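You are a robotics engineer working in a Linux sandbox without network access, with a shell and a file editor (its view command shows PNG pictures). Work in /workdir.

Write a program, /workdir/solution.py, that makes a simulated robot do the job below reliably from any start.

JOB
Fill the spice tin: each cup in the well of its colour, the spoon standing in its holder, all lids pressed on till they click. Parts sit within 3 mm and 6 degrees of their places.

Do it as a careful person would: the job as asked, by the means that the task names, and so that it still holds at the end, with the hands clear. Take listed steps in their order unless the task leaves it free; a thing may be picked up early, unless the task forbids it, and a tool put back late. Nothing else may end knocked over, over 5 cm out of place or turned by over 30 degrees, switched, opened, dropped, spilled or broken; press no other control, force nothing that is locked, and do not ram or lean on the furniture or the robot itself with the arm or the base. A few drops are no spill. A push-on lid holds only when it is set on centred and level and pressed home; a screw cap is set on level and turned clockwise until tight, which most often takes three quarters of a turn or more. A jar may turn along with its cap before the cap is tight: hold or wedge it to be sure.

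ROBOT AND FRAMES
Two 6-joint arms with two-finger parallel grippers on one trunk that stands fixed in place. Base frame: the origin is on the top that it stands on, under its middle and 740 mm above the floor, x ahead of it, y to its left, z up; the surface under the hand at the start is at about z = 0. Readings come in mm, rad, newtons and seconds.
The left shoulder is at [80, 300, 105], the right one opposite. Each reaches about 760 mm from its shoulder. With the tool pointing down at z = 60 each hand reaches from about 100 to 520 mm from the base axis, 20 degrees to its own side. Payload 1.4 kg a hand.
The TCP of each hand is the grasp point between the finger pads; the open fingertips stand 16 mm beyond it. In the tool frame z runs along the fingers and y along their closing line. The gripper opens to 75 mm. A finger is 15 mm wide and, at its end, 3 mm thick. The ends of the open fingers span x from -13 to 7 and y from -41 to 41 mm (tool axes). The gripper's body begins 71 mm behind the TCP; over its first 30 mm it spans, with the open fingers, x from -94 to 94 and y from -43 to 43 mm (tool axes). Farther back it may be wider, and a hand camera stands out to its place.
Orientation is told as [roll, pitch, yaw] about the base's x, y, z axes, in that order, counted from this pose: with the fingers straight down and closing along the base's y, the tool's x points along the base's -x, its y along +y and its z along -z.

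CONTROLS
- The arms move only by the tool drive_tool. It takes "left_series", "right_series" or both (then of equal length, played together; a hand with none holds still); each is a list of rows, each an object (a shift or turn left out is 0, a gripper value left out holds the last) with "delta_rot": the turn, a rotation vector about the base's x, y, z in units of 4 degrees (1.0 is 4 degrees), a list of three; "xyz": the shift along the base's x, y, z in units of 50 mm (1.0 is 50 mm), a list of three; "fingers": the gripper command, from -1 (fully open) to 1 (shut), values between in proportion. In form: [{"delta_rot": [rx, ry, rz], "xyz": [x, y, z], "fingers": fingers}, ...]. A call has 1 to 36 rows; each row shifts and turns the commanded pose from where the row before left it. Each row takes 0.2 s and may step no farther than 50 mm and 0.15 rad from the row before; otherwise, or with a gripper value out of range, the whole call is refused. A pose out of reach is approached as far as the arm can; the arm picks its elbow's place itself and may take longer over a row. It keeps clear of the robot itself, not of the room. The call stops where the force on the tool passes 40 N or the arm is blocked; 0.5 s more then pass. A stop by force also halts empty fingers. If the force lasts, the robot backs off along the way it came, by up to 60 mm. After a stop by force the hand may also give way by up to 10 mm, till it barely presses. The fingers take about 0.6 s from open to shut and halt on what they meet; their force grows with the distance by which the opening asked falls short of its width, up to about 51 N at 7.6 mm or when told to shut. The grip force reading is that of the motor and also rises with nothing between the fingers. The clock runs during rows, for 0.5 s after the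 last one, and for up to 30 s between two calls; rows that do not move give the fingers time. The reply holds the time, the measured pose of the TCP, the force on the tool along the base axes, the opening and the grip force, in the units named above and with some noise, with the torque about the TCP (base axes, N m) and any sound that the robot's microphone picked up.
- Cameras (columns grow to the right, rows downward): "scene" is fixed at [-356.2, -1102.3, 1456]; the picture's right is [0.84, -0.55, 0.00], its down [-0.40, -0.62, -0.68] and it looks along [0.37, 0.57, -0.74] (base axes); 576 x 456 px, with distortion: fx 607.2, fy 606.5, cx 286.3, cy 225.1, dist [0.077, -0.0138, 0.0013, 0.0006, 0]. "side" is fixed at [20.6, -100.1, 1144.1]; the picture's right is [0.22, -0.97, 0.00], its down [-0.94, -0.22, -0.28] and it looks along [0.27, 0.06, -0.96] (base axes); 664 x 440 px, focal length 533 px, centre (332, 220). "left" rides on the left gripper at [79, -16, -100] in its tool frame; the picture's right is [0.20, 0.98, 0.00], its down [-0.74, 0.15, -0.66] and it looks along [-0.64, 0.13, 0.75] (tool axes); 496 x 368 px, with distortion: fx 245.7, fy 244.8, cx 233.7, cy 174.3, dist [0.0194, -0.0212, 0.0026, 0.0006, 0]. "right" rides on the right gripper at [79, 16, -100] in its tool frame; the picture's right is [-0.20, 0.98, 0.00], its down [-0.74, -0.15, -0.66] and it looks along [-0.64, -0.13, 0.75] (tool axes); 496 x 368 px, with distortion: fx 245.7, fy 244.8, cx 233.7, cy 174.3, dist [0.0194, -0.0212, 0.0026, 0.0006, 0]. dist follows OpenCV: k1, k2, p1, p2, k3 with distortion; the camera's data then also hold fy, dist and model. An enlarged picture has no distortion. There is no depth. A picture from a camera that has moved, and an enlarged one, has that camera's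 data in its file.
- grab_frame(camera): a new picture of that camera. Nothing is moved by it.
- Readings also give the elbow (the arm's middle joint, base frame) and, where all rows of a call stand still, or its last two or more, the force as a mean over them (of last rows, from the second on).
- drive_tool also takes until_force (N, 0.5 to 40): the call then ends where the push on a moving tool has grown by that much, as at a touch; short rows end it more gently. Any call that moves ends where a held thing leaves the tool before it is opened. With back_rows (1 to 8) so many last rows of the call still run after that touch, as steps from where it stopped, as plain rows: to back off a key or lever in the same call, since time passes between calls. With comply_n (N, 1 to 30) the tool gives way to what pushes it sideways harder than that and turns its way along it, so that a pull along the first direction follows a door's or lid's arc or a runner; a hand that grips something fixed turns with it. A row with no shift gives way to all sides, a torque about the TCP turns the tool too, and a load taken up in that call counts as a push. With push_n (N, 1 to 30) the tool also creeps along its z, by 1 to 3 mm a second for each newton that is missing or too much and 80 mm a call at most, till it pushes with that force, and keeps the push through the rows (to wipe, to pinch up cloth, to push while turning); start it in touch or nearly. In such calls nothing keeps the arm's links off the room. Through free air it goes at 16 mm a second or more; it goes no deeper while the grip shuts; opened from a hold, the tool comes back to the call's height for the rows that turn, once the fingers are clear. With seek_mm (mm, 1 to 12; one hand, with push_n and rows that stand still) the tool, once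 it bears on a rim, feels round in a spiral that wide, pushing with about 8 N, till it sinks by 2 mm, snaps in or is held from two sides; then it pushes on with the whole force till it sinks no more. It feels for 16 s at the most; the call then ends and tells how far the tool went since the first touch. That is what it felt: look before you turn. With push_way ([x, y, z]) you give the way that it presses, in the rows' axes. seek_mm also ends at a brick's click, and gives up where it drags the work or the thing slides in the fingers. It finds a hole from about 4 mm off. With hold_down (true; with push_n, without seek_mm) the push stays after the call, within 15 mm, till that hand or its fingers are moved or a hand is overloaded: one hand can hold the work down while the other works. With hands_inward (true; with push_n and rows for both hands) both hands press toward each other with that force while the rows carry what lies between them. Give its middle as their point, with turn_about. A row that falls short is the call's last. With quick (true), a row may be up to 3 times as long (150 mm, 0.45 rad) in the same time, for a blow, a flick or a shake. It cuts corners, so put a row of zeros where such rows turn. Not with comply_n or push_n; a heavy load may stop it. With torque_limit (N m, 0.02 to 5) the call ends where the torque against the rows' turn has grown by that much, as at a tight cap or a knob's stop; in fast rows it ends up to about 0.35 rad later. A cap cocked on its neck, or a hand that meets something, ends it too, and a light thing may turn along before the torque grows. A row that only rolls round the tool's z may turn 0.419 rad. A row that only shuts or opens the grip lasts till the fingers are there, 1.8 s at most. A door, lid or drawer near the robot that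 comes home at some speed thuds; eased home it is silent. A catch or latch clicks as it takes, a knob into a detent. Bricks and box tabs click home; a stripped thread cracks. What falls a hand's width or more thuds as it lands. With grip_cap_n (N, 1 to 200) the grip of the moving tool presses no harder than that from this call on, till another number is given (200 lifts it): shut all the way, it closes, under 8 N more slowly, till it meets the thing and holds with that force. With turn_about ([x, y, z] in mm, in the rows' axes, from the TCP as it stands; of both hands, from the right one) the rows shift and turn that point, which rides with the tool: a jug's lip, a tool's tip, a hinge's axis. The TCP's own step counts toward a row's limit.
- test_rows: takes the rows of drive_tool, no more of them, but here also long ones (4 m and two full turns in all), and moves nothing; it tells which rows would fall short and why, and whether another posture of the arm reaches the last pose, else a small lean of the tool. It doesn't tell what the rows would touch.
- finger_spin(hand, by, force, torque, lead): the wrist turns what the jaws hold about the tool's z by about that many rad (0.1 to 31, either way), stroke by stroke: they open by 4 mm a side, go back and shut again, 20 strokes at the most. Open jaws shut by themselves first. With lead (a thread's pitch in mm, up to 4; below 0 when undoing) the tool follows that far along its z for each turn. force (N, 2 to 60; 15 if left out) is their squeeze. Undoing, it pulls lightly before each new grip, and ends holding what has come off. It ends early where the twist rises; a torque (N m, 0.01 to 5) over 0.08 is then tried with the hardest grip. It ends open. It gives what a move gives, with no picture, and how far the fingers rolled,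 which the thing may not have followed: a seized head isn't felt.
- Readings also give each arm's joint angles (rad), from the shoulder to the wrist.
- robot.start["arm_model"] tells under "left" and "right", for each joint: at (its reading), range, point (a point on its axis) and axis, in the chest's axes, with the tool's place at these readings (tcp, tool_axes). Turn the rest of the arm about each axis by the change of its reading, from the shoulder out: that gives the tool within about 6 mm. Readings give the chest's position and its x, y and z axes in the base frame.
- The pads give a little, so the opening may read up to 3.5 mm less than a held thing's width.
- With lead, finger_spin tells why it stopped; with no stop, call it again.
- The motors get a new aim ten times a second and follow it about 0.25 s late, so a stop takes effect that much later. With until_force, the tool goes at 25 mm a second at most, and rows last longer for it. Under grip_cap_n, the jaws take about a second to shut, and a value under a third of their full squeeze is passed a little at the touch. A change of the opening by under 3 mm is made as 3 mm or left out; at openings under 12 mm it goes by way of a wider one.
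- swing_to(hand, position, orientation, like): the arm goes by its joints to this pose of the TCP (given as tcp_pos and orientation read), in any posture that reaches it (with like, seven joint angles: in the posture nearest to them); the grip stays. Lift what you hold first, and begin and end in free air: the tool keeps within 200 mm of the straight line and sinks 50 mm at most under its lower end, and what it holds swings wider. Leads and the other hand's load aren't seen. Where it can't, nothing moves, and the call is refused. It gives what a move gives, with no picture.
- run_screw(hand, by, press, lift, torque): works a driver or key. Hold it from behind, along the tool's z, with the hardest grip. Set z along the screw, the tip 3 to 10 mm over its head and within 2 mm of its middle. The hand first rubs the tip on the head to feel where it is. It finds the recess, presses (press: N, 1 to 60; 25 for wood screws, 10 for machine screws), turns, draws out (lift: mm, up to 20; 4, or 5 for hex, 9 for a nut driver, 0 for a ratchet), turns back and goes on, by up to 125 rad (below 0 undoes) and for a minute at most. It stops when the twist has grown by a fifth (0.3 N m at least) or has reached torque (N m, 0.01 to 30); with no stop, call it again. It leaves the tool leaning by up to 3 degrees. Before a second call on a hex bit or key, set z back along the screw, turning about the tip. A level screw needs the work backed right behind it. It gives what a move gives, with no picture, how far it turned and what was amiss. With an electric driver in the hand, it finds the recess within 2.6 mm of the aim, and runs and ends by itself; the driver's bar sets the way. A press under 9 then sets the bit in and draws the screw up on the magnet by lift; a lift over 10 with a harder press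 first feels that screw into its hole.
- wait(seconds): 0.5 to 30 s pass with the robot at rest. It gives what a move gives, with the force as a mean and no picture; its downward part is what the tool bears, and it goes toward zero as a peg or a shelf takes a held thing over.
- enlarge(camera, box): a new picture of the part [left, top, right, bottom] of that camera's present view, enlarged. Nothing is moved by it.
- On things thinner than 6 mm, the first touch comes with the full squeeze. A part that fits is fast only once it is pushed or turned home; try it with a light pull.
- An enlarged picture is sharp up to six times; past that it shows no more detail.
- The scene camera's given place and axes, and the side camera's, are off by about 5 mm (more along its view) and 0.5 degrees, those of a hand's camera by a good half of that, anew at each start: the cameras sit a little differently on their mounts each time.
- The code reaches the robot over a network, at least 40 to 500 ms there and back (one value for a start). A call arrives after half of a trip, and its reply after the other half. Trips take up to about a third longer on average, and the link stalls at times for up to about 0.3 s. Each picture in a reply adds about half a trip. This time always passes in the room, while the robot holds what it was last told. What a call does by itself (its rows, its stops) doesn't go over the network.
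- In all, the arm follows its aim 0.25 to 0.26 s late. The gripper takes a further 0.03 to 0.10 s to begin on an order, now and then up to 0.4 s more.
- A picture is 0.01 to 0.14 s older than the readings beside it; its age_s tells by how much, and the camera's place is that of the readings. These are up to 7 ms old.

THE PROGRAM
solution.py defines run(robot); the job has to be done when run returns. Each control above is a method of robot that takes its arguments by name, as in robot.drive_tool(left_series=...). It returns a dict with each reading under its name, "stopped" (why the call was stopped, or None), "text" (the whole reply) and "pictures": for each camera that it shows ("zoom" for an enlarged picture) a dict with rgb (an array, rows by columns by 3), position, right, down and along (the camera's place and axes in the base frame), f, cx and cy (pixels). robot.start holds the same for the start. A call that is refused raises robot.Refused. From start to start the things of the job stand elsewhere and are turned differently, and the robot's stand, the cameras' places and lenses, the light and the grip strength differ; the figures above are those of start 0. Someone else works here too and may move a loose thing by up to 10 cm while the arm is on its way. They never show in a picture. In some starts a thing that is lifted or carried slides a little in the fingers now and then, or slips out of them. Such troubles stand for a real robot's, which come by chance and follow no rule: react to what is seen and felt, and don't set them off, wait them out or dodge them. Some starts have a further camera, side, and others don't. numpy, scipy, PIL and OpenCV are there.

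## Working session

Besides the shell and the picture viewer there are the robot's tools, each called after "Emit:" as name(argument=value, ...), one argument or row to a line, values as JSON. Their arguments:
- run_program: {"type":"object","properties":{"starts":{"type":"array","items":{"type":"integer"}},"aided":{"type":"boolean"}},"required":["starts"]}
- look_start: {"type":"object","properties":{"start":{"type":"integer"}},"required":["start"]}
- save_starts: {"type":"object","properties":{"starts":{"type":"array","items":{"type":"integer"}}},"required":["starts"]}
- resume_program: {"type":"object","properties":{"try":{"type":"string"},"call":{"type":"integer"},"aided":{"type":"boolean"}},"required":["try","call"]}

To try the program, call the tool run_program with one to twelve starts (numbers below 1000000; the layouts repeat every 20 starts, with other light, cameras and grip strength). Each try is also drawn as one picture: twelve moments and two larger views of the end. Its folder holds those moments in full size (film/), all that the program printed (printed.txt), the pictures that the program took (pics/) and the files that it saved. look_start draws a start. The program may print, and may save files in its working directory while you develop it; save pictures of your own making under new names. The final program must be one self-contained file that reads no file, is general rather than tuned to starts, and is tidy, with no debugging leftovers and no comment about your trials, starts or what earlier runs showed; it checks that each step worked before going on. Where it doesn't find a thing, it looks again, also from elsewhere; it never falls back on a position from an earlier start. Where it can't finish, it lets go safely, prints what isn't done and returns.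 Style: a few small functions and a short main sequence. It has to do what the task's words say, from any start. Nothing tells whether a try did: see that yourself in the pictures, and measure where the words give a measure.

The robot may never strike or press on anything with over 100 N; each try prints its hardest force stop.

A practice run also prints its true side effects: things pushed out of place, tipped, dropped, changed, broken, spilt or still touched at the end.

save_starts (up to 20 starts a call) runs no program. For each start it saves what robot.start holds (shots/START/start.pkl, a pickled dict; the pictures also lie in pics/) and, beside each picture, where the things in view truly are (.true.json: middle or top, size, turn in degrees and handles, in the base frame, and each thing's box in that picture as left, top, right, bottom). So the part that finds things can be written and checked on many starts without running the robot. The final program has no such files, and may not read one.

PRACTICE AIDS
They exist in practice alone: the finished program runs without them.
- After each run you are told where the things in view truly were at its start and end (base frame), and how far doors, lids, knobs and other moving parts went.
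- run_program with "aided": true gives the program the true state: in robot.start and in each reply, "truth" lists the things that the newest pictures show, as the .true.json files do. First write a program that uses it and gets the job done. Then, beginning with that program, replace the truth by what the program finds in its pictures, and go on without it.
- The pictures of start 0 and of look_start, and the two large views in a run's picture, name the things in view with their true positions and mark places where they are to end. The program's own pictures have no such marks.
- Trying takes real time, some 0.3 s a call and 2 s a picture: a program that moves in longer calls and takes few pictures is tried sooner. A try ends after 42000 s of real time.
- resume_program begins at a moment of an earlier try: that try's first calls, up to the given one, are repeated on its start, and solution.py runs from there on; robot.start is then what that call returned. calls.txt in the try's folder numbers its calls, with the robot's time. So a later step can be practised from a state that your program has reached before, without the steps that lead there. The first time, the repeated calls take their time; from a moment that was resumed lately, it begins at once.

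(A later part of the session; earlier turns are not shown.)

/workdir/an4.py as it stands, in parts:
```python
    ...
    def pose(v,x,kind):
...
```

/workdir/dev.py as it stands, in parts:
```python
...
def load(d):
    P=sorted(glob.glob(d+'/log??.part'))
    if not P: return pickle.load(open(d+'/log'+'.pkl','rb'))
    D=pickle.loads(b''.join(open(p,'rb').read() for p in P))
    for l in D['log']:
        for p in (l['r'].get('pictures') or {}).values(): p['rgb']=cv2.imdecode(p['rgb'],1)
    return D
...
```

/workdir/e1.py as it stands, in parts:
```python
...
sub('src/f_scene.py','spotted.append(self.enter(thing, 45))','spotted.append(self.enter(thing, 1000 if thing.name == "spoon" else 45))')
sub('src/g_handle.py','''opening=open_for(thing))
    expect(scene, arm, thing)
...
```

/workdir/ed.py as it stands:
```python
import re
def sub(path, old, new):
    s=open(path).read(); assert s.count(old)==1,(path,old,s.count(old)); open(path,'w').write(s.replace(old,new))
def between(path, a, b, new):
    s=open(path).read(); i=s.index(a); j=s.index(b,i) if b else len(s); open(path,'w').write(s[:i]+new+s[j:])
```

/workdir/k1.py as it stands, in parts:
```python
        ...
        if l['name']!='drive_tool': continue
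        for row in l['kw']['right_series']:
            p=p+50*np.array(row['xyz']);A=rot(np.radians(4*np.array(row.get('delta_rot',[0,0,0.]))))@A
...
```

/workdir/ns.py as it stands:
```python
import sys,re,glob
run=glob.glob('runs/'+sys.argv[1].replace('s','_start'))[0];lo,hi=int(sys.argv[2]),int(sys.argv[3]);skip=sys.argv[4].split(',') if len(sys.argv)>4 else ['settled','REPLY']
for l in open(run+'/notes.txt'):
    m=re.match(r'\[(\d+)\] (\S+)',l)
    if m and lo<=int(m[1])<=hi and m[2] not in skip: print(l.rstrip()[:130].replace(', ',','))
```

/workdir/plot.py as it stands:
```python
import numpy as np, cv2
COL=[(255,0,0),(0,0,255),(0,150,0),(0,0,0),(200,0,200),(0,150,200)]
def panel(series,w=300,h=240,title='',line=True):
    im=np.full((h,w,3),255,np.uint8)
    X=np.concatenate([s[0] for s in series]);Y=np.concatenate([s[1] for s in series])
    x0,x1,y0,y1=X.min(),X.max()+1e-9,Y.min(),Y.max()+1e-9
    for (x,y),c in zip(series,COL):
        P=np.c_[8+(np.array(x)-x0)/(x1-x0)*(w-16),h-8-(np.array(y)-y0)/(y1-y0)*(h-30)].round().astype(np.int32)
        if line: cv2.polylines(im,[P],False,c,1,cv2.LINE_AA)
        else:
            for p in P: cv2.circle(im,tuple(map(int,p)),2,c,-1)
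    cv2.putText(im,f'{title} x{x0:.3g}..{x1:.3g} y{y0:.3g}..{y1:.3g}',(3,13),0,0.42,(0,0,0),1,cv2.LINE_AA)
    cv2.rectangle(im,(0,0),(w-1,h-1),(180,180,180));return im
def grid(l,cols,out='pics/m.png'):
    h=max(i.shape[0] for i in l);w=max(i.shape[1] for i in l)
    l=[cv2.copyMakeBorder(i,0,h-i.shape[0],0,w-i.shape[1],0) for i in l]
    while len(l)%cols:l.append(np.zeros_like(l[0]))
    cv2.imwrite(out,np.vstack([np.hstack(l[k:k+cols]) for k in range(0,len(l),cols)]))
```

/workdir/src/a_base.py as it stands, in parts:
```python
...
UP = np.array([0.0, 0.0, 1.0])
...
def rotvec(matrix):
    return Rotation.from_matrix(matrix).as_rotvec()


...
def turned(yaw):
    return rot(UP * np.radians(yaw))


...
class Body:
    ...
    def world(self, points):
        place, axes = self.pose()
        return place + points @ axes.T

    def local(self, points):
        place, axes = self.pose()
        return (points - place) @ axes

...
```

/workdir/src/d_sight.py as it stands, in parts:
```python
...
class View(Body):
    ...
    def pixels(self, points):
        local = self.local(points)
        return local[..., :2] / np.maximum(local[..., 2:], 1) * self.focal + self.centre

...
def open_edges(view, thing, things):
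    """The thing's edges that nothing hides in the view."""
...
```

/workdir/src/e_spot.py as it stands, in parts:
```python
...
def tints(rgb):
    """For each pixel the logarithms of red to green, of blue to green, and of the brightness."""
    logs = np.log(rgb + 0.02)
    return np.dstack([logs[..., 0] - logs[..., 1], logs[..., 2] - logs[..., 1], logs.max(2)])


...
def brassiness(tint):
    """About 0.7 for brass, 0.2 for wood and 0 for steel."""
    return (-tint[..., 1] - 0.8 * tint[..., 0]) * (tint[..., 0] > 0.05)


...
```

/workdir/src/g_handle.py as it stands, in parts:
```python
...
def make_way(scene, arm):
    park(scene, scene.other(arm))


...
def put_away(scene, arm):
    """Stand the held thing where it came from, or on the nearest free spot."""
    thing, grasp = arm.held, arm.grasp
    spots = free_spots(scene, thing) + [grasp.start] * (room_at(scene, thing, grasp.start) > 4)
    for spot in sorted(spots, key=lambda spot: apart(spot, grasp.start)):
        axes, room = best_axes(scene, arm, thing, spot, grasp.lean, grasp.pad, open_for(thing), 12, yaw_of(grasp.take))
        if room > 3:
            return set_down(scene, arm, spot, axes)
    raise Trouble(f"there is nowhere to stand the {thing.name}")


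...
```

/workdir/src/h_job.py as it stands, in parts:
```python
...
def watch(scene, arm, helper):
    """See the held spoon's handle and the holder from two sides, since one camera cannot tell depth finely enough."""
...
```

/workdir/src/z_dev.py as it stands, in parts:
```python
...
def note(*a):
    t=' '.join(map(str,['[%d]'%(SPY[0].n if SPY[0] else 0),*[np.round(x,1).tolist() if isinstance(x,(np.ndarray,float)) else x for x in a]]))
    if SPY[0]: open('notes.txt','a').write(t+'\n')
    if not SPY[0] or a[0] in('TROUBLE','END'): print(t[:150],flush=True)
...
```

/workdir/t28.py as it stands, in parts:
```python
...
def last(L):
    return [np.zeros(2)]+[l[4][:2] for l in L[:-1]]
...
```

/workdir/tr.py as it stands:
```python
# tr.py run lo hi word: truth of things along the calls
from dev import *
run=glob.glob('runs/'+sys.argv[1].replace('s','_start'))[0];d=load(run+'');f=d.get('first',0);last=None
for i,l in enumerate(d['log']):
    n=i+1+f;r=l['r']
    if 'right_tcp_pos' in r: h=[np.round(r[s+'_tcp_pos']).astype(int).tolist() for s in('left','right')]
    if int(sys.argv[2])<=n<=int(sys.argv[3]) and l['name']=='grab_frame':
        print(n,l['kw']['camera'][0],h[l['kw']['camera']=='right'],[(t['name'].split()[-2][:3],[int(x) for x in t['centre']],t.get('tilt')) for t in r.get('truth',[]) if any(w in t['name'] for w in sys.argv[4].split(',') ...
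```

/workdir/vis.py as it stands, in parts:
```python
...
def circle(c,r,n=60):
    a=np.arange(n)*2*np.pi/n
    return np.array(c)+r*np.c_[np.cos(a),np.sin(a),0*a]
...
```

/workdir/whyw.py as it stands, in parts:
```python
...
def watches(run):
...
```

```bash
cd /workdir && python ns.py 030s26 60 160 | cut -c1-200
```

```text
[60] hover spoon [3.4,18.9,-0.0] 50 [0.0,0.0,-3.4]
[63] hover spoon [-0.7,-0.6,-0.0] 50 [0.0,0.0,-3.2]
[66] over spoon [-2.5,-1.4,14.8] -3.8
[70] over spoon [-2.1,-1.9,20.7] -4.4
[74] over spoon [-0.1,2.3,18.0] -4.5
[75] down [-1.7,2.8,-0.2]
[78] gripped 4.6 [0.2,-0.1,0.6] [-0.0,0.2,0.0]
[80] lifted [-1.0,-0.5,-0.3] [0.5,0.2,-0.5]
[92] watch [81.8,69.2] [-10.0,-10.7,-2.5]
[98] watch [78.4,52.6] [-9.8,-11.0,-2.8]
[98] mouth [-0.5,0.2,16.8] [0.0,0.2] TRUE [81.0,-0.8] z22 t1
[103] watch [75.4,43.5] [-8.0,-12.9,-2.2]
[103] TROUBLE the spoon: the spoon is not seen at its holder
[118] watch [80.2,57.3] [-8.5,-11.2,-2.9]
[124] watch [76.0,54.8] [-7.7,-12.0,-2.8]
[124] mouth [0.5,-1.4,10.1] [0.0,0.1] TRUE [81.0,-0.8] z16 t1
[132] watch [75.6,48.6] [-8.2,-11.9,-2.5]
[132] TROUBLE the spoon: the spoon is not seen at its holder
[147] watch [80.9,60.9] [-9.4,-11.0,-3.2]
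[155] watch [77.7,44.4] [-7.0,-13.3,-2.6]
[155] TROUBLE the spoon: the spoon is not seen at its holder
```

```bash
cd /workdir && cat whyw.py && python whyw.py 1 030s26:92,98,103,132 ; python ns.py 030s26 160 460 | cut -c1-170 | grep -v -e search | head -70
```

```text
from show import *
import dev
dev.note=lambda *a:None
def watches(run):
    d=load(f'/workdir/runs/{run}');S=Scene(Fake(d['start']));A={'left':S.left,'right':S.right};L=d['log']
    for i,l in enumerate(L):
        if 'left_tcp_pos' in l['r']:
            for a in A.values(): a.read(l['r'])
        if [x['name'] for x in L[i:i+4]]==['grab_frame']*2+['enlarge']*2:
            def make(i=i):
                restore(S,L[i]['state']);a,h=A[L[i]['kw']['camera']],A[L[i+1]['kw']['camera']]
                S.frame=lambda x:View(x,L[i+(x is h)]['r']['pictures'][x.side]);S.close_up=lambda v,p:[View(v.parent,L[i+2+(v.parent is h)]['r']['pictures']['zoom'])]
                T=L[i]['r'].get('truth',[])+L[i+1]['r'].get('truth',[])
                return S,a,h,{t['name']:t for t in T}
            yield i+4+d.get('first',0),make
if __name__=='__main__':
  out=[];F=dev.fit
  def spy(views,things,*a,**k):
    s=F(views,things,*a,**k);spy.ims=[overlay(v,[S.tin]+things,float(sys.argv[1]),others=S.things) for v in views[-2:]];spy.s=s;spy.c=[v.pixels(S.tin.world(HOLDER+UP*12)*.6+.4*things[0].pose()[0]) for v in views[-2:]];return s
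  dev.fit=spy
  for arg in sys.argv[2:]:
    run,want=arg.split(':');run=run.replace('s','_start')
    for n,make in watches(run):
        if str(n) in want.split(',') or want=='all':
            S,a,h,T=make();b=a.place.copy()
            try: watch(S,a,h)
            except Trouble as e: print(e)
            sp=a.held
            print(n,np.array(list(spy.s.values())),'seek',(a.place-b).round(1),'foot',S.tin.local(sp.pose()[0]).round(1),np.degrees(sp.pose()[1][:2,2]).round(1),'mid',S.tin.local(sp.world(UP*26))[:2].round(1),'pinch',sp.parent.place.round(1),[(S.tin.axes.T@(np.array(t['centre'])-T['round spice tin']['centre'])).round(1).tolist()[:2]+t['foot_top_z'][:1]+[t['tilt']] for t in T.values() if 'spoon' in t['name']])
            for im,c in zip(spy.ims,spy.c): im=cv2.getRectSubPix(im,(480,480),tuple(map(float,c*float(sys.argv[1]))));cv2.putText(im,str(n),(5,18),0,.6,(0,0,255),2);out.append(im)
  grid(out[:12],4,'pics/m.jpg')
92 [0.7] seek [-1.2 -3.6 -0.3] foot [80.5 -4.9 66.7] [0.2 0.4] mid [80.6 -4.7] pinch [-12.4   0.2  -0.6] [[81.0, -3.6, 56.0, 1]]
98 [0.54] seek [ 0.3 -0.4 -0.3] foot [81.   0.1 40. ] [0.1 0.1] mid [81.1  0.1] pinch [-17.2   0.8  -5.1] [[81.0, 1.5, 22.0, 1]]
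the spoon is not seen at its holder
103 [0.28] seek [ 2.  -1.9  0.6] foot [82.7 -1.8 36.5] [-1.1  0.3] mid [82.2 -1.7] pinch [-21.8   0.7 -10. ] [[81.0, 1.6, 12.0, 2]]
the spoon is not seen at its holder
132 [0.49] seek [-0.4  0.   0.3] foot [81.2 -1.1 37.4] [-0.3  0.1] mid [81.1 -1. ] pinch [-17.8   0.9  -6.3] [[81.0, 1.2, 18.0, 1]]
[170] watch [80.3,67.9] [-9.2,-8.3,-3.0]
[184] watch [78.7,65.3] [-7.8,-11.8,-2.6]
[184] mouth [-8.0,-2.5,6.8] [2.4,0.2] TRUE [73.0,-2.5] z17 t2
[196] watch [77.7,59.8] [-7.2,-12.9,-2.5]
[196] mouth [0.4,-1.5,13.6] [0.2,0.1] TRUE [80.0,-0.8] z21 t0
[206] watch [76.2,61.1] [-7.1,-13.6,-2.5]
[206] mouth [0.8,-1.7,10.4] [-0.1,0.2] TRUE [81.1,0.2] z19 t1
[220] watch [76.9,61.2] [-6.9,-12.9,-2.8]
[220] mouth [-6.1,1.7,10.5] [0.2,-0.4] TRUE [74.1,3.7] z19 t0
[234] watch [76.4,61.5] [-7.3,-12.9,-2.9]
[234] mouth [0.5,-0.7,12.0] [0.1,0.9] TRUE [81.0,0.6] z21 t0
[239] watch [76.4,56.0] [-6.5,-13.3,-2.4]
[239] sunk [1.9,-1.4,3.4] [-0.3,1.0] [-3.1,-0.6,5.4] TRUE [82.0,0.6] z12 t1
[253] watch [75.6,66.2] [-6.1,-13.3,-3.0]
[253] mouth [-6.6,0.3,3.6] [1.3,-0.1] TRUE [74.0,1.7] z15 t1
[267] watch [78.1,47.9] [-5.8,-13.3,-3.0]
[267] TROUBLE the spoon: the spoon is not seen at its holder
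[282] watch [80.9,60.7] [-7.1,-10.8,-3.4]
[288] watch [76.6,51.7] [-6.5,-12.2,-2.6]
[288] mouth [0.4,-1.2,14.1] [0.8,-0.0] TRUE [81.0,-0.8] z19 t1
[294] watch [75.9,52.3] [-6.5,-12.9,-2.9]
[294] mouth [0.4,-1.3,11.1] [0.0,0.2] TRUE [80.0,-0.8] z17 t0
[308] watch [76.1,50.2] [-5.1,-13.4,-2.4]
[308] mouth [-6.3,2.5,7.7] [1.5,0.0] TRUE [74.1,4.7] z12 t1
[322] watch [75.6,44.7] [-5.2,-13.4,-3.0]
[322] TROUBLE the spoon: the spoon is not seen at its holder
[337] watch [80.9,61.3] [-6.3,-11.9,-3.3]
[347] watch [76.4,58.0] [-5.9,-13.3,-2.9]
[347] mouth [0.5,-1.4,13.5] [-0.2,0.0] TRUE [81.0,-0.4] z20 t0
[357] watch [76.2,43.7] [-5.0,-14.4,-3.0]
[357] TROUBLE the spoon: the spoon is not seen at its holder
[362] TROUBLE recovering: the right hand does not get to [438. 163.  25.]
[366] TROUBLE recovering: the right hand does not get to [438. 163.  27.]
[370] TROUBLE recovering: the right hand does not get to [438. 163.  27.]
[372] DONE parking
[372] END ['the spoon']
```

View /workdir/pics/m.jpg

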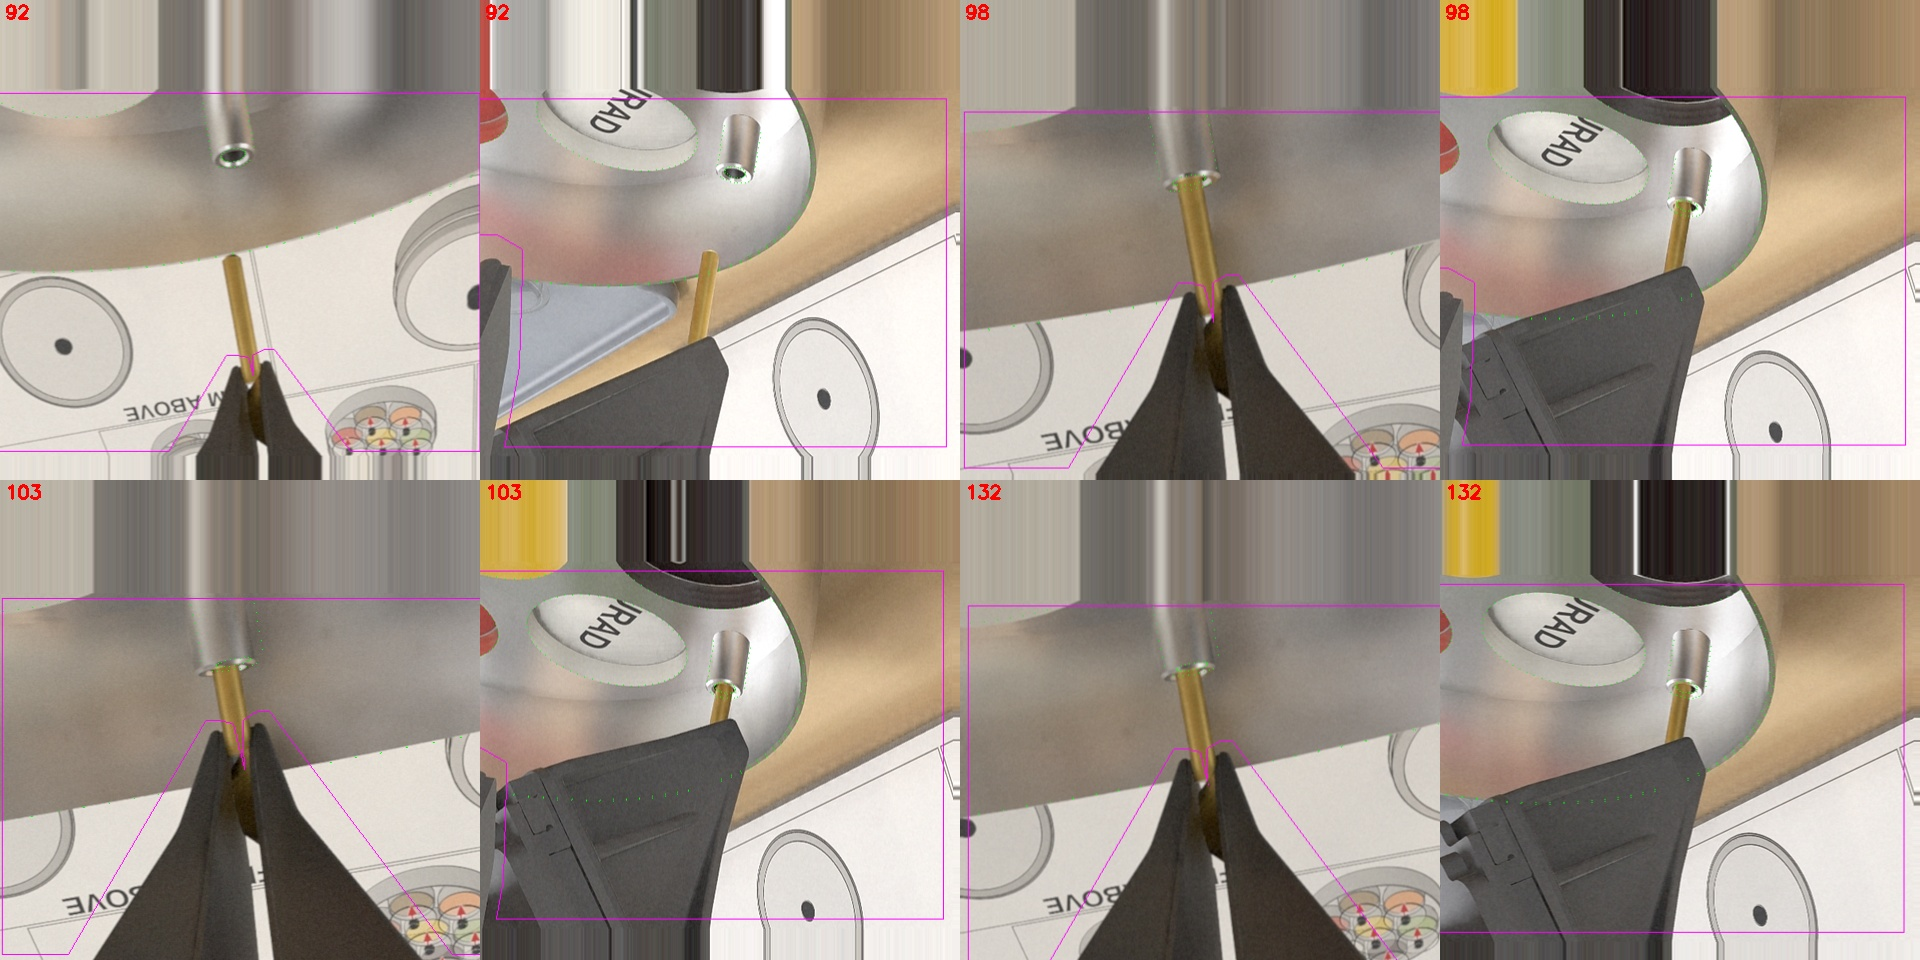

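```bash
cd /workdir && cat > t12.py <<'E'
from show import *
import dev
dev.note=lambda *a:None
d=load('runs/'+sys.argv[1].replace('s','_start'))
for i,l in enumerate(d['log']):
    if l['state'] and int(sys.argv[2])<=i<=int(sys.argv[3]):
        for n,p,a,par in l['state']['things']:
            if n=='spoon' and isinstance(par,tuple): print(i+1,l['kw'],par[1].round(1),np.degrees(rotvec(par[2])).round(1),p.round(1), l['state']['arms'][par[0]][1].round(1))
E
python t12.py 030s26 70 135; sed -n 10,147p src/e_spot.py | sed -n 1,115p
```

```text
77 {'camera': 'right'} [-2.9  0.   7.3] [-0.  0.  0.] [32.9 -0.  27.7] [ 0.   0.  -4.5]
80 {'camera': 'right'} [-1.8 -0.1  7.6] [-0.   0.2  0. ] [32.9 -0.  27.7] [ 0.   0.  -3.9]
82 {'camera': 'right'} [-3.  -0.5  6.7] [ 0.5  0.2 -0.5] [32.9 -0.  27.7] [ 0.   0.  -2.3]
86 {'camera': 'left'} [-3.8 -0.2  6.5] [ 0.5  0.1 -0.6] [32.9 -0.  27.7] [ 0.  -0.  -2.2]
89 {'camera': 'right'} [-3.8 -0.2  6.5] [ 0.5  0.1 -0.6] [32.9 -0.  27.7] [-8.8 -7.1 -2.2]
90 {'camera': 'left'} [-3.8 -0.2  6.5] [ 0.5  0.1 -0.6] [32.9 -0.  27.7] [-8.8 -7.1 -2.2]
95 {'camera': 'right'} [-12.2   0.2  -0.4] [ 0.7  0.1 -0.9] [32.9 -0.  27.7] [-10.  -10.7  -2.5]
96 {'camera': 'left'} [-12.2   0.2  -0.4] [ 0.7  0.1 -0.9] [32.9 -0.  27.7] [-10.  -10.7  -2.5]
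100 {'camera': 'right'} [-17.3   1.   -5.2] [ 0.9  0.3 -1.1] [32.9 -0.  27.7] [ -9.8 -11.   -2.8]
101 {'camera': 'left'} [-17.3   1.   -5.2] [ 0.9  0.3 -1.1] [32.9 -0.  27.7] [ -9.8 -11.   -2.8]
108 {'camera': 'right'} [-19.6   0.8  -7.6] [ 1.   0.8 -1.2] [32.9 -0.  27.7] [ -8.  -12.9  -2.2]
112 {'camera': 'left'} [-18.3   0.8  -6.8] [ 1.   0.9 -1.2] [32.9 -0.  27.7] [ -8.  -12.9  -2.3]
115 {'camera': 'right'} [-18.3   0.8  -6.8] [ 1.   0.9 -1.2] [32.9 -0.  27.7] [ -8.6 -10.2  -2.3]
116 {'camera': 'left'} [-18.3   0.8  -6.8] [ 1.   0.9 -1.2] [32.9 -0.  27.7] [ -8.6 -10.2  -2.3]
121 {'camera': 'right'} [-16.9   1.   -5.3] [ 0.9  0.7 -1.1] [32.9 -0.  27.7] [ -8.5 -11.2  -2.9]
122 {'camera': 'left'} [-16.9   1.   -5.3] [ 0.9  0.7 -1.1] [32.9 -0.  27.7] [ -8.5 -11.2  -2.9]
129 {'camera': 'right'} [-17.    0.8  -5.5] [ 1.   0.9 -1.2] [32.9 -0.  27.7] [ -7.7 -12.   -2.8]
130 {'camera': 'left'} [-17.    0.8  -5.5] [ 1.   0.9 -1.2] [32.9 -0.  27.7] [ -7.7 -12.   -2.8]
def tints(rgb):
    """For each pixel the logarithms of red to green, of blue to green, and of the brightness."""
    logs = np.log(rgb + 0.02)
    return np.dstack([logs[..., 0] - logs[..., 1], logs[..., 2] - logs[..., 1], logs.max(2)])


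def balance(arm, views):
    """Take the camera's colour cast out, so that the trays and the table come out in their known tints."""
    seen, cast = np.vstack([tints(view.rgb)[view.free > 0][::11] for view in views]), np.zeros(3)
    offsets = np.vstack([seen - TINTS[name] for name in ("tray", "wood")])
    for reach in (0.25, 0.2, 0.15, 0.1, 0.07):
        cast = np.median(offsets[(np.abs(offsets - cast) < [reach, reach, 0.7]).all(1)], axis=0)
    arm.gain = arm.gain * np.exp([-cast[0], 0, -cast[1]] - cast[2]).astype(np.float32)


def brassiness(tint):
    """About 0.7 for brass, 0.2 for wood and 0 for steel."""
    return (-tint[..., 1] - 0.8 * tint[..., 0]) * (tint[..., 0] > 0.05)


def brass_only(view):
    """The view as a grey picture in which brass alone is bright."""
    view = copy.copy(view)
    view.lab = 100 * np.dstack([np.clip(brassiness(tints(view.rgb)), 0.3, 0.6)] * 3)
    return view


class Plan:
    """A view redrawn as from straight above, true to scale for what lies at height z."""

    def __init__(self, view, z):
        self.eye, axes = view.pose()
        steps = np.arange(-210, 210, CELL)
        middle = self.eye + 100 * unit(at_height(axes[:, 2], 0))
        self.points = np.dstack(np.meshgrid(middle[0] + steps, middle[1] + steps, z))
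        pixels = view.pixels(self.points)
        self.free = (sample(view.free, pixels) > 0.9) & (unit(self.eye - self.points)[..., 2] > 0.46)
        self.lab = sample(view.lab, pixels)
        self.tint = tints(sample(view.rgb, pixels))

    def roundness(self, radius):
        """For each place, how much of a circle round it lies on edges."""
        smooth = cv2.GaussianBlur(self.lab, None, 0.7)
        across, down = (cv2.Sobel(smooth, -1, *way) / 8 for way in ((1, 0), (0, 1)))
        xx, yy, xy = (across ** 2).sum(2), (down ** 2).sum(2), (across * down).sum(2)
        steps = CELL * np.arange(-int(radius / CELL) - 4, int(radius / CELL) + 5)
        x, y = np.meshgrid(steps, steps)
        ring = np.exp(-0.5 * ((np.hypot(x, y) - radius) / 1.5) ** 2)
        ring, twice, weight = ring / ring.sum(), 2 * np.arctan2(y, x), self.free / (xx + yy + 4)
        edge = spread((xx - yy) * weight, ring * np.cos(twice)) + spread(2 * xy * weight, ring * np.sin(twice))
        return edge / np.maximum(spread(self.free, ring), 0.6)

    def discs(self, radius):
        """Name, place and brightness of the round patches that have a spice's colour, the clearest first."""
        score, found = self.roundness(radius), []
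        cells = np.argwhere((score > 0.5) & (score == cv2.dilate(score, disc(40))))
        for cell in sorted(map(tuple, cells), key=lambda cell: -score[cell]):
            tint, around = (self.tint_near(self.points[cell], *reach) for reach in ((0, 19), (30, 38)))
            unshaded = tint - [0, 0, (around[2] + 0.8) / 2]
            off, name = min((np.linalg.norm((unshaded - TINTS[name]) / TINT_SPREAD), name) for name in TINTS)
            if off < 4 and name in WELLS and np.linalg.norm((tint - around) / TINT_SPREAD) > 0.9:
                found.append((name, self.points[cell], tint[2]))
        return found

    def bare_table(self):
        """Places, 20 mm apart, with nothing but the table's wood all round them."""
        wood = (np.abs(cv2.medianBlur(self.tint, 5) - TINTS["wood"]) < [0.12, 0.2, 1]).all(2) & self.free
        places = self.points[cv2.erode(wood.astype(np.uint8), disc(96), borderValue=0) > 0]
        return {tuple(place) for place in 20 * np.round(places[(np.abs(wrap(places, 20)) < 2).all(1)] / 20)}

    def tint_near(self, place, inner, outer):
        distance = np.linalg.norm(self.points - place, axis=2)
        tints = self.tint[self.free & (distance >= inner) & (distance < outer)]
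        return np.median(tints, axis=0) if len(tints) > 120 else np.full(3, np.nan)

    def blobs(self, mask):
        """Middle, width, area, tint and surrounding tint of each patch that is wholly in view."""
        mask = cv2.morphologyEx(mask.astype(np.uint8), cv2.MORPH_OPEN, disc(4))
        depth, (count, labels) = cv2.distanceTransform(mask, cv2.DIST_L2, 5), cv2.connectedComponents(mask)
        for label in range(1, count):
            patch = labels == label
            if self.free[patch].all():
                middle = self.points[patch].mean(0)
                yield (middle, 2 * CELL * depth[patch].max() - CELL, patch.sum() * CELL ** 2,
                       np.median(self.tint[patch], axis=0), self.tint_near(middle, 16, 26))

    def lowered(self, place, z):
        """Where the line of sight through a place on the plan meets height z."""
        return self.eye + (place - self.eye) * (z - self.eye[2]) / (place[2] - self.eye[2])


def spread(image, kernel):
    return cv2.filter2D(image.astype(np.float32), -1, kernel, borderType=cv2.BORDER_CONSTANT)


def disc(diameter):
    size = 2 * int(diameter / CELL / 2) + 1
    return cv2.getStructuringElement(cv2.MORPH_ELLIPSE, (size, size))


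def spot_tin(discs):
    """The tin, from three or more coloured discs that lie as its wells do."""
    best = []
    for (name, place, _), (other, there, _) in itertools.combinations(discs, 2):
        axes = turned(bearing(there - place) - bearing(WELLS[other] - WELLS[name]))
        agree = [each for each in discs if apart(place + axes @ (WELLS[each[0]] - WELLS[name]), each[1]) < 9]
        best = max(best, agree, key=len)
    if len(best) < 3:
        return None
    wells, places = (np.array([x + 1j * y for x, y, _ in points])
                     for points in ([WELLS[each[0]] for each in best], [each[1] for each in best]))
    yaw = np.angle(np.vdot(wells - wells.mean(), places - places.mean()))
    middle = places.mean() - wells.mean() * np.exp(1j * yaw)
    return Thing("tin", TIN, [middle.real, middle.imag, 0], rot(UP * yaw))
```

```bash
cd /workdir && cat show.py && cat > t13.py <<'E'
from whyw import *
run,want=sys.argv[1].split(':');run=run.replace('s','_start')
F=dev.fit;out=[]
def draw(v,th):
    im=np.ascontiguousarray((np.clip((v.lab-30)/30,0,1)*120+v.rgb*120).astype(np.uint8)[...,::-1])
    p,w=open_edges(v,th,[S.tin])
    for q in v.pixels(p): cv2.circle(im,tuple(int(round(x)) for x in q),2,(0,0,255),-1)
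    return im
def spy(views,things,fr,*a,**k):
    if things[0].name!='handle': return F(views,things,fr,*a,**k)
    out.extend(draw(v,things[0]) for v in views)
    s=F(views,things,fr,*a,**k);print(list(fr)[0].place.round(1),list(s.values()))
    spy.last=views,things
    return s
dev.fit=spy
for n,make in watches(run):
    if str(n)==want:
        S,a,h,T=make()
        try: watch(S,a,h)
        except Trouble as e: print(e)
        out.extend(draw(v,spy.last[1][0]) for v in spy.last[0])
grid(out[::2]+out[1::2],3,'pics/m.jpg')
E
python t13.py 030s26:92
```

```text
from dev import *
exec(open("/workdir/src/z_dev.py").read())
def looks(run):
    """replay each look: yields call number, scene, arm, views (state restored to before the look)"""
    d=load(f'/workdir/runs/{run}');S=Scene(Fake(d['start']));A={'left':S.left,'right':S.right};L=d['log']
    if not any('gain' in (l['state'] or {}) for l in L):
        for s,a in A.items():
            P=[l['r']['pictures'][s] for l in L if l['name']=='grab_frame' and l['kw']['camera']==s][:5]
            if P: balance(a,[View(a,p) for p in P])
    for i,l in enumerate(L):
        r=l['r']
        if 'left_tcp_pos' in r:
            for a in A.values(): a.read(r)
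        if l['name']=='grab_frame' and l['state']:
            def make(l=l,i=i):
                restore(S,l['state']);a=A[l['kw']['camera']];V=[View(a,l['r']['pictures'][a.side])]
                if i+1<len(L) and L[i+1]['name']=='enlarge': V.append(View(a,L[i+1]['r']['pictures']['zoom']))
                S.frame=lambda a:V[0];S.close_up=lambda v,p:V[1:]
                return S,a,V
            yield i+1+d.get('first',0),make
def focus(S,a,V):
    if len(V)<2: return None
    if len(S.packed())<2 and S.tin and np.ptp(V[1].pixels(S.tin.corners(0)),axis=0).max()<600 and V[1].shows(S.tin.world(UP*30)[None])[0]: return S.tin
    if a.held: return a.held
    return min([t for t in S.things if t.shape is not TIN],key=lambda t:np.linalg.norm(V[1].pixels(t.world(UP*t.shape.height/2))-np.array(V[1].size)/2))
if __name__=='__main__':
    out=[];want=[int(x) for x in sys.argv[4:]]
    for n,make in looks(sys.argv[1]):
        if n in want:
            S,a,V=make();seen=S.look(a,focus(S,a,V))
            print(n,a.place,np.degrees(rotvec(a.skew)),a.shift,[(t.name,t.pose()[0].round(1).tolist()) for t in seen])
            for v in V:
                im=overlay(v,seen,float(sys.argv[3]),others=S.things);cv2.putText(im,str(n),(5,18),0,.6,(0,0,255),2);out.append(im)
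    grid(out,int(sys.argv[2]),'pics/m.jpg')
[-8.4  0.   2.1] [np.float64(0.7868203871424498)]
[-12.4   0.2  -0.6] [np.float64(0.6978220115132138)]
```

View /workdir/pics/m.jpg

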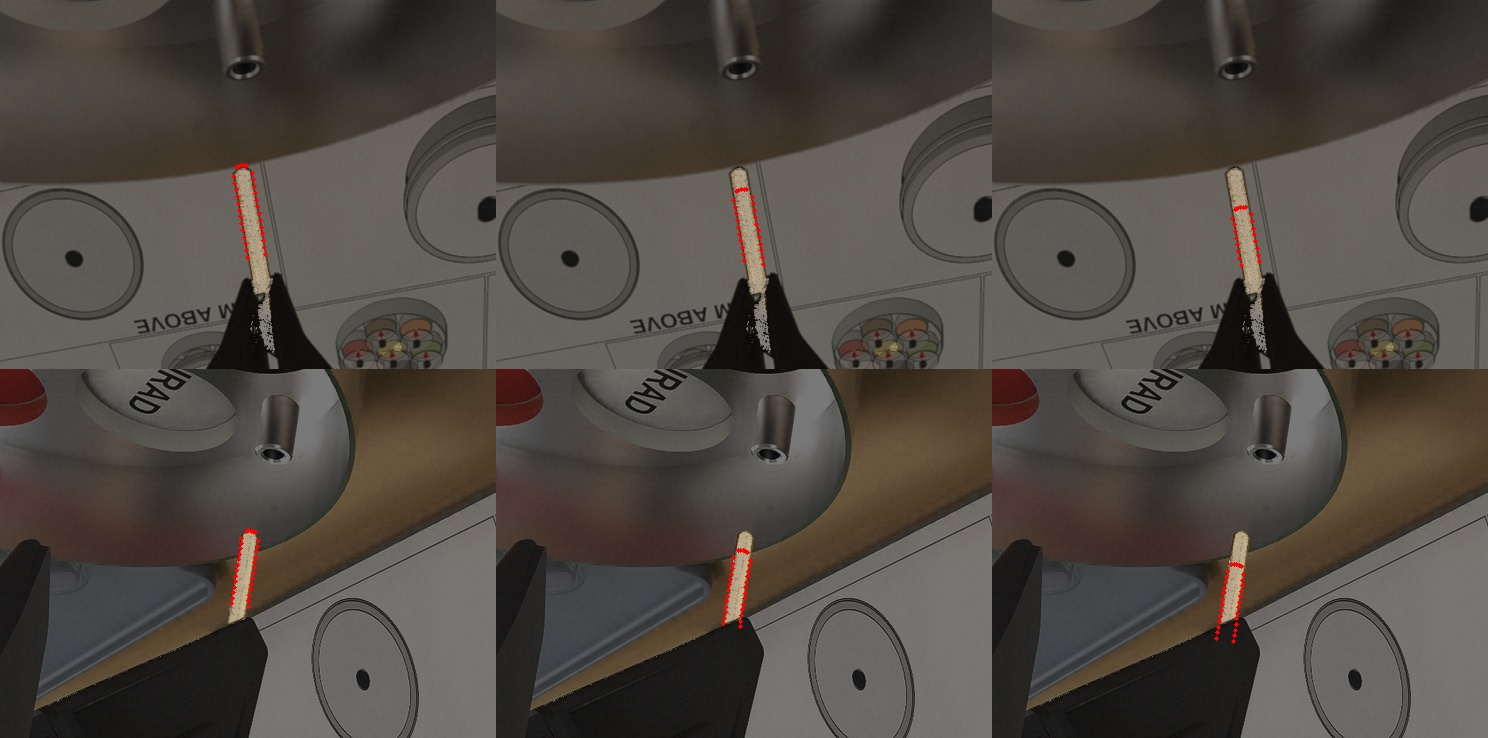

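```bash
cd /workdir && nproc && cat > t14.py <<'E'
from whyw import *
import copy,glob,os
from multiprocessing import Pool
def mk(blur,lo,hi,med):
    def brass_only(view):
        view=copy.copy(view)
        rgb=cv2.GaussianBlur(view.rgb,None,blur) if blur else view.rgb
        b=brassiness(tints(rgb)).astype(np.float32)
        if med: b=cv2.medianBlur(b,med)
        view.lab=30/(hi-lo)*np.dstack([np.clip(b,lo,hi)]*3)
        return view
    return brass_only
VAR=[(0,.3,.6,0),(0,.3,.5,5),(1,.3,.5,0),(1,.35,.45,0),(0.7,.3,.45,5)]
def do(run):
    cv2.setNumThreads(1);R=[]
    for k,(n,make) in enumerate(watches(run)):
        if k>=4 or (run=='030_start26' and k>0): break
        row=[]
        for v in VAR:
            dev.brass_only=mk(*v);S,a,h,T=make();sup=[]
            dev.note=lambda *x:sup.append(x[1][-1])
            try: watch(S,a,h)
            except Trouble as e: pass
            sp=a.held;t=[t for t in T.values() if 'spoon' in t['name']]
            if not t or 'round spice tin' not in T: break
            t=t[0];tin=T['round spice tin']
            tr=(np.array(t['centre'])-tin['centre'])@turned(tin['yaw']+90)
            row.append(np.r_[S.tin.local(sp.world(UP*26))[:2]-tr[:2],sp.pose()[0][2]-t['foot_top_z'][0],sup[0]])
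        if row: R.append((run,n,row))
    return R
if __name__=='__main__':
    runs=sorted(os.path.basename(os.path.dirname(p)) for p in glob.glob('runs/0[23]*/log00.part'))
    runs=[r for r in runs if r>='029']
    with Pool(4) as P: A=sum(P.map(do,runs),[])
    for run,n,row in A: print(run[:3],run[9:],n,' | '.join('%4.1f %4.1f %4.1f %2.0f'%tuple(r) for r in row))
E
python t14.py
```

```text
2
029 22 84  0.9 -0.4 -0.3 75 |  1.0 -0.4 -1.9 72 |  1.5 -0.3 -1.7 71 |  1.5 -0.3 -1.0 71 |  1.4 -0.3 -1.9 72
029 22 94  0.3 -1.0 -0.1 85 |  0.3 -1.0 -0.2 85 |  0.3 -1.0 -0.1 85 |  0.3 -1.0 -0.1 85 |  0.3 -1.0 -0.2 85
029 22 104  1.0 -1.0 -0.2 85 |  1.0 -1.0 -0.3 86 |  1.1 -1.0 -0.2 85 |  1.1 -1.0 -0.2 85 |  1.1 -1.0 -0.3 86
029 22 109  0.4 -0.4  0.3 85 |  0.4 -0.4  0.3 86 |  0.4 -0.4  0.3 85 |  0.4 -0.4  0.3 85 |  0.4 -0.4  0.3 86
029 25 80 15.7  3.5 -2.5 76 | 15.1  3.3 -2.5 76 | 15.0  3.3 -2.3 73 | 15.0  3.3 -2.5 74 | 15.1  3.3 -2.5 76
029 25 253  2.9 -18.5 12.7 20 |  3.5 -17.6  9.5 23 |  2.3 -17.6 13.0 18 |  2.1 -17.9 13.2 18 |  3.6 -17.6  9.5 23
029 25 267  3.8 -36.4  9.9 23 | 10.8 -36.8  6.0 27 |  7.9 -36.7  9.7 23 |  9.6 -36.7  9.6 24 | -24.4 -25.6 -8.2 19
029 28 80  0.2  0.3  1.1 84 |  0.3  0.3  1.0 85 |  0.4  0.3  1.1 83 |  0.4  0.3  1.1 83 |  0.4  0.3  1.0 85
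029 28 90 -0.1  0.7  0.7 86 | -0.1  0.7  0.5 86 | -0.1  0.7  0.5 85 | -0.1  0.7  0.5 85 | -0.1  0.7  0.4 86
029 28 98  0.0  0.1  0.1 86 | -0.0  0.1 -0.0 86 |  0.0  0.1  0.1 85 |  0.0  0.1  0.1 85 |  0.0  0.1  0.0 86
029 28 103  0.1  0.6  0.7 85 |  0.2  0.6  0.7 86 |  0.2  0.6  0.7 85 |  0.2  0.6  0.7 85 |  0.2  0.6  0.7 86
029 29 95  0.5 -0.1  1.0 86 |  0.5 -0.1  0.9 86 |  0.6 -0.1  1.1 83 |  0.6 -0.1  1.1 83 |  0.6 -0.1  1.0 85
029 29 101  0.9  0.2 -0.1 88 |  0.9  0.2 -0.3 86 |  0.8  0.3 -0.2 85 |  0.8  0.3 -0.2 85 |  0.8  0.2 -0.3 86
029 29 106  2.3 -1.5  0.9 87 |  2.3 -1.5  0.9 86 |  2.3 -1.5  0.9 85 |  2.3 -1.5  0.9 85 |  2.3 -1.5  0.9 86
029 37 84 -2.5 -1.3  2.2 84 | -2.6 -1.3  2.1 84 | -2.5 -1.3  2.3 81 |  0.7 -0.3  1.3 81 | -2.6 -1.3  2.2 83
029 37 97  0.9 -0.1  0.4 87 |  1.0 -0.0  0.3 86 |  1.1 -0.0  0.3 85 |  1.1 -0.0  0.3 85 |  1.1 -0.0  0.3 86
029 37 111  1.0 -0.9  0.8 86 |  0.8 -0.9  0.6 86 |  0.9 -0.9  0.7 85 |  0.9 -0.9  0.7 85 |  0.8 -0.9  0.6 86
029 37 116 -3.4 -1.4 -1.2 86 | -3.4 -1.4 -1.2 85 | -3.4 -1.4 -1.2 84 | -3.4 -1.4 -1.2 84 | -3.4 -1.4 -1.2 85
029 39 80  0.2 -0.4  0.4 84 |  0.3 -0.4  0.2 85 |  0.3 -0.4  0.3 84 |  0.3 -0.4  0.3 84 |  0.3 -0.4  0.2 85
029 39 88 -0.3  0.5  1.1 85 | -0.3  0.4  0.9 85 | -0.3  0.4  1.0 85 | -0.3  0.4  1.0 85 | -0.3  0.4  0.9 86
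029 39 94  0.6  0.6  1.1 85 |  0.6  0.6  1.0 85 |  0.6  0.6  1.0 85 |  0.6  0.6  1.0 85 |  0.6  0.6  1.0 85
029 39 99  0.4  0.6  0.6 85 |  0.4  0.6  0.6 85 |  0.4  0.6  0.6 85 |  0.4  0.6  0.6 85 |  0.4  0.6  0.6 86
030 21 80  0.8 -0.1  0.8 85 |  0.8 -0.0  0.5 85 |  0.9  0.0  0.6 84 |  0.8  0.0  0.6 84 |  0.8 -0.0  0.5 85
030 21 92  0.9  0.4  0.1 86 |  0.9  0.5 -0.1 86 |  1.0  0.5 -0.0 85 |  1.0  0.5 -0.0 85 |  1.0  0.5 -0.1 86
030 21 104  1.0 -0.1  1.0 85 |  1.0 -0.1  0.7 86 |  1.0 -0.0  0.8 85 |  1.0 -0.0  0.8 85 |  1.0 -0.0  0.7 86
030 21 109  0.4  0.1  0.9 86 |  0.5  0.1  0.9 86 |  0.5  0.1  0.9 85 |  0.5  0.1  0.9 85 |  0.5  0.1  0.9 86
030 25 80  1.9  0.5  0.0 83 |  1.9  0.5 -0.0 84 |  1.9  0.5  0.0 81 |  1.9  0.5  0.1 81 |  1.9  0.5 -0.0 84
030 25 88  0.6 -0.1  1.3 85 |  0.7 -0.1  1.0 85 |  0.7 -0.1  1.0 85 |  0.7 -0.1  1.1 85 |  0.7 -0.1  1.0 85
030 25 94  1.2 -0.9  0.9 85 |  1.2 -0.9  0.6 85 |  1.3 -0.9  0.7 84 |  1.3 -0.9  0.7 84 |  1.2 -0.9  0.6 85
030 25 99  0.6 -0.3  0.7 84 |  0.6 -0.3  0.7 83 |  0.6 -0.3  0.7 83 |  0.6 -0.3  0.7 83 |  0.6 -0.3  0.7 83
030 26 92 -0.2  1.1 10.7 70 | -0.4  1.0  0.1 85 | -0.3  1.0  0.2 83 | -0.3  1.0  0.2 83 | -0.4  1.0  0.1 84
030 29 88  0.8  0.1  1.3 86 |  0.7  0.1  1.1 85 |  0.8  0.1  1.3 83 |  0.8  0.1  1.3 83 |  0.8  0.1  1.2 85
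030 29 100  1.3  0.1  0.6 88 |  1.3  0.1  0.4 86 |  1.3  0.1  0.6 85 |  1.3  0.1  0.6 85 |  1.3  0.1  0.5 86
030 29 105  0.7  0.3  1.2 88 |  0.7  0.3  1.2 86 |  0.6  0.3  1.2 85 |  0.6  0.3  1.2 85 |  0.7  0.3  1.2 86
030 31 87  0.8  0.6  0.9 81 |  0.8  0.6  0.8 83 |  0.8  0.6  0.9 81 |  0.8  0.6  0.9 81 |  0.8  0.6  0.8 83
030 31 101  0.8  0.3  0.2 85 |  0.8  0.4 -0.0 85 |  0.8  0.4  0.0 84 |  0.8  0.4  0.0 84 |  0.8  0.4 -0.1 85
030 31 111  1.2  0.4  0.2 84 |  1.3  0.5  0.1 85 |  1.3  0.5  0.2 84 |  1.3  0.5  0.2 84 |  1.3  0.5  0.1 85
030 31 116  0.6  0.2  0.6 84 |  0.7  0.3  0.6 85 |  0.7  0.3  0.6 84 |  0.7  0.3  0.6 84 |  0.7  0.3  0.6 85
030 36 80 -0.1  0.2  0.9 84 | -0.1  0.2  0.8 85 | -0.0  0.2  0.8 84 | -0.0  0.2  0.8 84 | -0.0  0.2  0.8 85
030 36 94 -0.2 -0.2  0.9 85 | -0.2 -0.2  0.7 85 | -0.2 -0.2  0.8 85 | -0.2 -0.2  0.8 85 | -0.2 -0.2  0.7 85
030 36 99 -0.2 -0.3  1.7 85 | -0.2 -0.3  1.7 85 | -0.2 -0.4  1.7 85 | -0.2 -0.4  1.7 85 | -0.2 -0.4  1.7 85
```

```bash
cd /workdir && python - <<'E'
from ed import *
sub('src/e_spot.py','view.lab = 100 * np.dstack([np.clip(brassiness(tints(view.rgb)), 0.3, 0.6)] * 3)','view.lab = 150 * np.dstack([np.clip(cv2.medianBlur(brassiness(tints(view.rgb)), 5), 0.3, 0.5)] * 3)')
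sub('src/g_handle.py','''    thing, grasp = arm.held, arm.grasp
    spots = free''','''    thing, grasp = arm.held, arm.grasp
    make_way(scene, arm)
    spots = free''')
E
ls runs | tail -60 | tr '\n' ' '; echo; grep -i -H -e "left the" -e "slip" -e "no longer" runs/*/printed.txt runs/*/notes.txt | grep -v REPLY | sed 's/printed.txt//;s/notes.txt//' | sort -u | cut -c1-170; python tr.py 030s29 355 375 fennel,tin
```

```text
008_start5 008_start6 008_start7 008_start9 009_start0 010_start0 011_start0 012_start0 013_start0 014_start0 015_start0 015_start5 016_start0 016_start5 017_start14 018_start1 019_start1 020_start0 020_start1 020_start4 021_start1 021_start4 022_start0 022_start1 022_start17 022_start6 023_start0 023_start1 023_start17 023_start6 024_start0 024_start13 024_start6 024_start7 025_start0 025_start13 025_start28 025_start39 025_start6 025_start7 026_start0 027_start19 028_start13 028_start24 028_start28 028_start30 028_start37 028_start39 029_start22 029_start25 029_start28 029_start29 029_start37 029_start39 030_start21 030_start25 030_start26 030_start29 030_start31 030_start36 
runs/018_start1/:[86] the urad cup: stopped in row 6 (left hand): the held thing left the tool; the commanded pose is now the measured one
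runs/024_start7/:[956] TROUBLE the lid of the cumin cup: the lid is no longer held properly
runs/025_start0/:[272] TROUBLE the chilli cup: stopped in row 8 (left hand): the held thing left the tool; the commanded pose is now the measured one
runs/025_start13/:[1117] TROUBLE the big lid: the big lid is no longer held properly
runs/025_start13/:[339] TROUBLE the turmeric cup: stopped in row 15 (right hand): the held thing left the tool; the commanded pose is now the measured one
runs/025_start13/:[439] TROUBLE the chilli cup: stopped in row 6 (right hand): the held thing left the tool; the commanded pose is now the measured one
runs/025_start28/:[222] TROUBLE the urad cup: stopped in row 6 (right hand): the held thing left the tool; the commanded pose is now the measured one
runs/025_start28/:[494] TROUBLE the masoor cup: stopped in row 8 (right hand): the held thing left the tool; the commanded pose is now the measured one
runs/029_start28/:[862] TROUBLE the big lid: stopped in row 6 (right hand): the held thing left the tool; the commanded pose is now the measured one
runs/029_start39/:[333] TROUBLE the cumin cup: stopped in row 10 (right hand): the held thing left the tool; the commanded pose is now the measured one
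runs/030_start25/:[179] TROUBLE the urad cup: stopped in row 6 (left hand): the held thing left the tool; the commanded pose is now the measured one
runs/030_start29/:[366] TROUBLE the fennel cup: stopped in row 13 (right hand): the held thing left the tool; the commanded pose is now the measured one
355 r [245, -52, 123] [('spi', [404, -247, 25], 0), ('fen', [243, -55, 25], 0)]
358 r [242, -63, 70] [('spi', [404, -247, 25], 0), ('fen', [243, -55, 25], 0)]
362 r [242, -63, 52] [('spi', [404, -247, 25], 0), ('fen', [245, -56, 25], 0)]
365 r [244, -62, 124] [('spi', [404, -247, 25], 0), ('fen', [245, -55, 96], 1)]
368 r [355, -148, 129] [('spi', [404, -248, 25], 0), ('fen', [169, -145, 28], 90)]
370 r [308, -158, 130] [('spi', [404, -248, 25], 0), ('fen', [169, -145, 28], 90)]
372 r [339, -218, 132] [('spi', [404, -248, 25], 0), ('fen', [169, -145, 28], 90)]
374 r [288, -51, 132] [('spi', [404, -248, 25], 0), ('fen', [169, -145, 28], 90)]
```

```bash
cd /workdir && ls runs/030_start29 runs/030_start29/film | head -40; cat > t15.py <<'E'
from show import *
d=load('runs/030_start29');L=d['log']
print(L[365]['r']['text'][:1500]);print(len(L[365]['kw']['right_series']),[np.round(r['xyz'],2).tolist() for r in L[365]['kw']['right_series']])
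ims=[]
for i in range(363,395):
    if L[i]['name']=='grab_frame':
        p=list(L[i]['r']['pictures'].values())[0];im=np.ascontiguousarray(p['rgb'][...,::-1]);cv2.putText(im,str(i+1),(5,18),0,.6,(0,0,255),2);ims.append(im)
grid(ims[:12],4,'pics/m.jpg')
E
python t15.py
```

```text
runs/030_start29:
calls.txt
film
film.png
log00.part
log01.part
log02.part
notes.txt
pics
printed.txt
solution.py

runs/030_start29/film:
00_0s.png
01_63s.png
02_104s.png
03_174s.png
04_281s.png
05_392s.png
06_605s.png
07_795s.png
08_984s.png
09_1214s.png
10_1423s.png
11_1751s.png
time_s: 663.3
left_tcp_pos: [302.1, 417.5, 140.5]
left_orientation: [0.023, -0.119, 0.021]
left_contact_force: [-0.5, -0.2, -0.2]
left_moment: [-0.02, 0.02, -0.01]
left_grip_width: 75.0
left_gripper_force: 0.1
left_joint angles: [-0.405, 0.035, 0.0, 1.716, 1.274, 1.548, -0.382]
left_elbow: [87.1, 312.0, 369.1]
right_tcp_pos: [355.5, -147.7, 128.8]
right_orientation: [-0.03, -0.133, -0.559]
right_contact_force: [-0.6, 0.1, -0.2]
right_moment: [0.0, -0.02, -0.01]
right_grip_width: 10.2
right_gripper_force: 0.0
right_joint angles: [0.429, 0.279, 0.0, 1.475, 1.339, 1.696, 0.986]
right_elbow: [144.0, -260.8, 358.9]
right joints allow a turn about the tool's z of: [1.047, -3.142]
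chest position: [-0.2, -0.1, 104.7]
chest axes: [[1.0, 0.0, 0.0], [0.0, 1.0, 0.0], [0.0, 0.0, 1.0]]
stopped in row 13 (right hand): the held thing left the tool; the commanded pose is now the measured one
19 [[0.14, -0.08, -0.12], [0.14, -0.08, -0.12], [0.2, -0.15, 0.01], [0.2, -0.15, 0.01], [0.2, -0.16, 0.01], [0.2, -0.16, 0.0], [0.2, -0.16, 0.0], [0.2, -0.16, 0.0], [0.2, -0.16, 0.0], [0.2, -0.16, 0.0], [0.2, -0.16, 0.0], [0.2, -0.16, 0.0], [0.2, -0.16, 0.0], [0.2, -0.16, 0.0], [0.2, -0.16, 0.0], [0.19, -0.16, 0.0], [0.19, -0.16, 0.0], [0, 0, 0], [0, 0, 0]]
```

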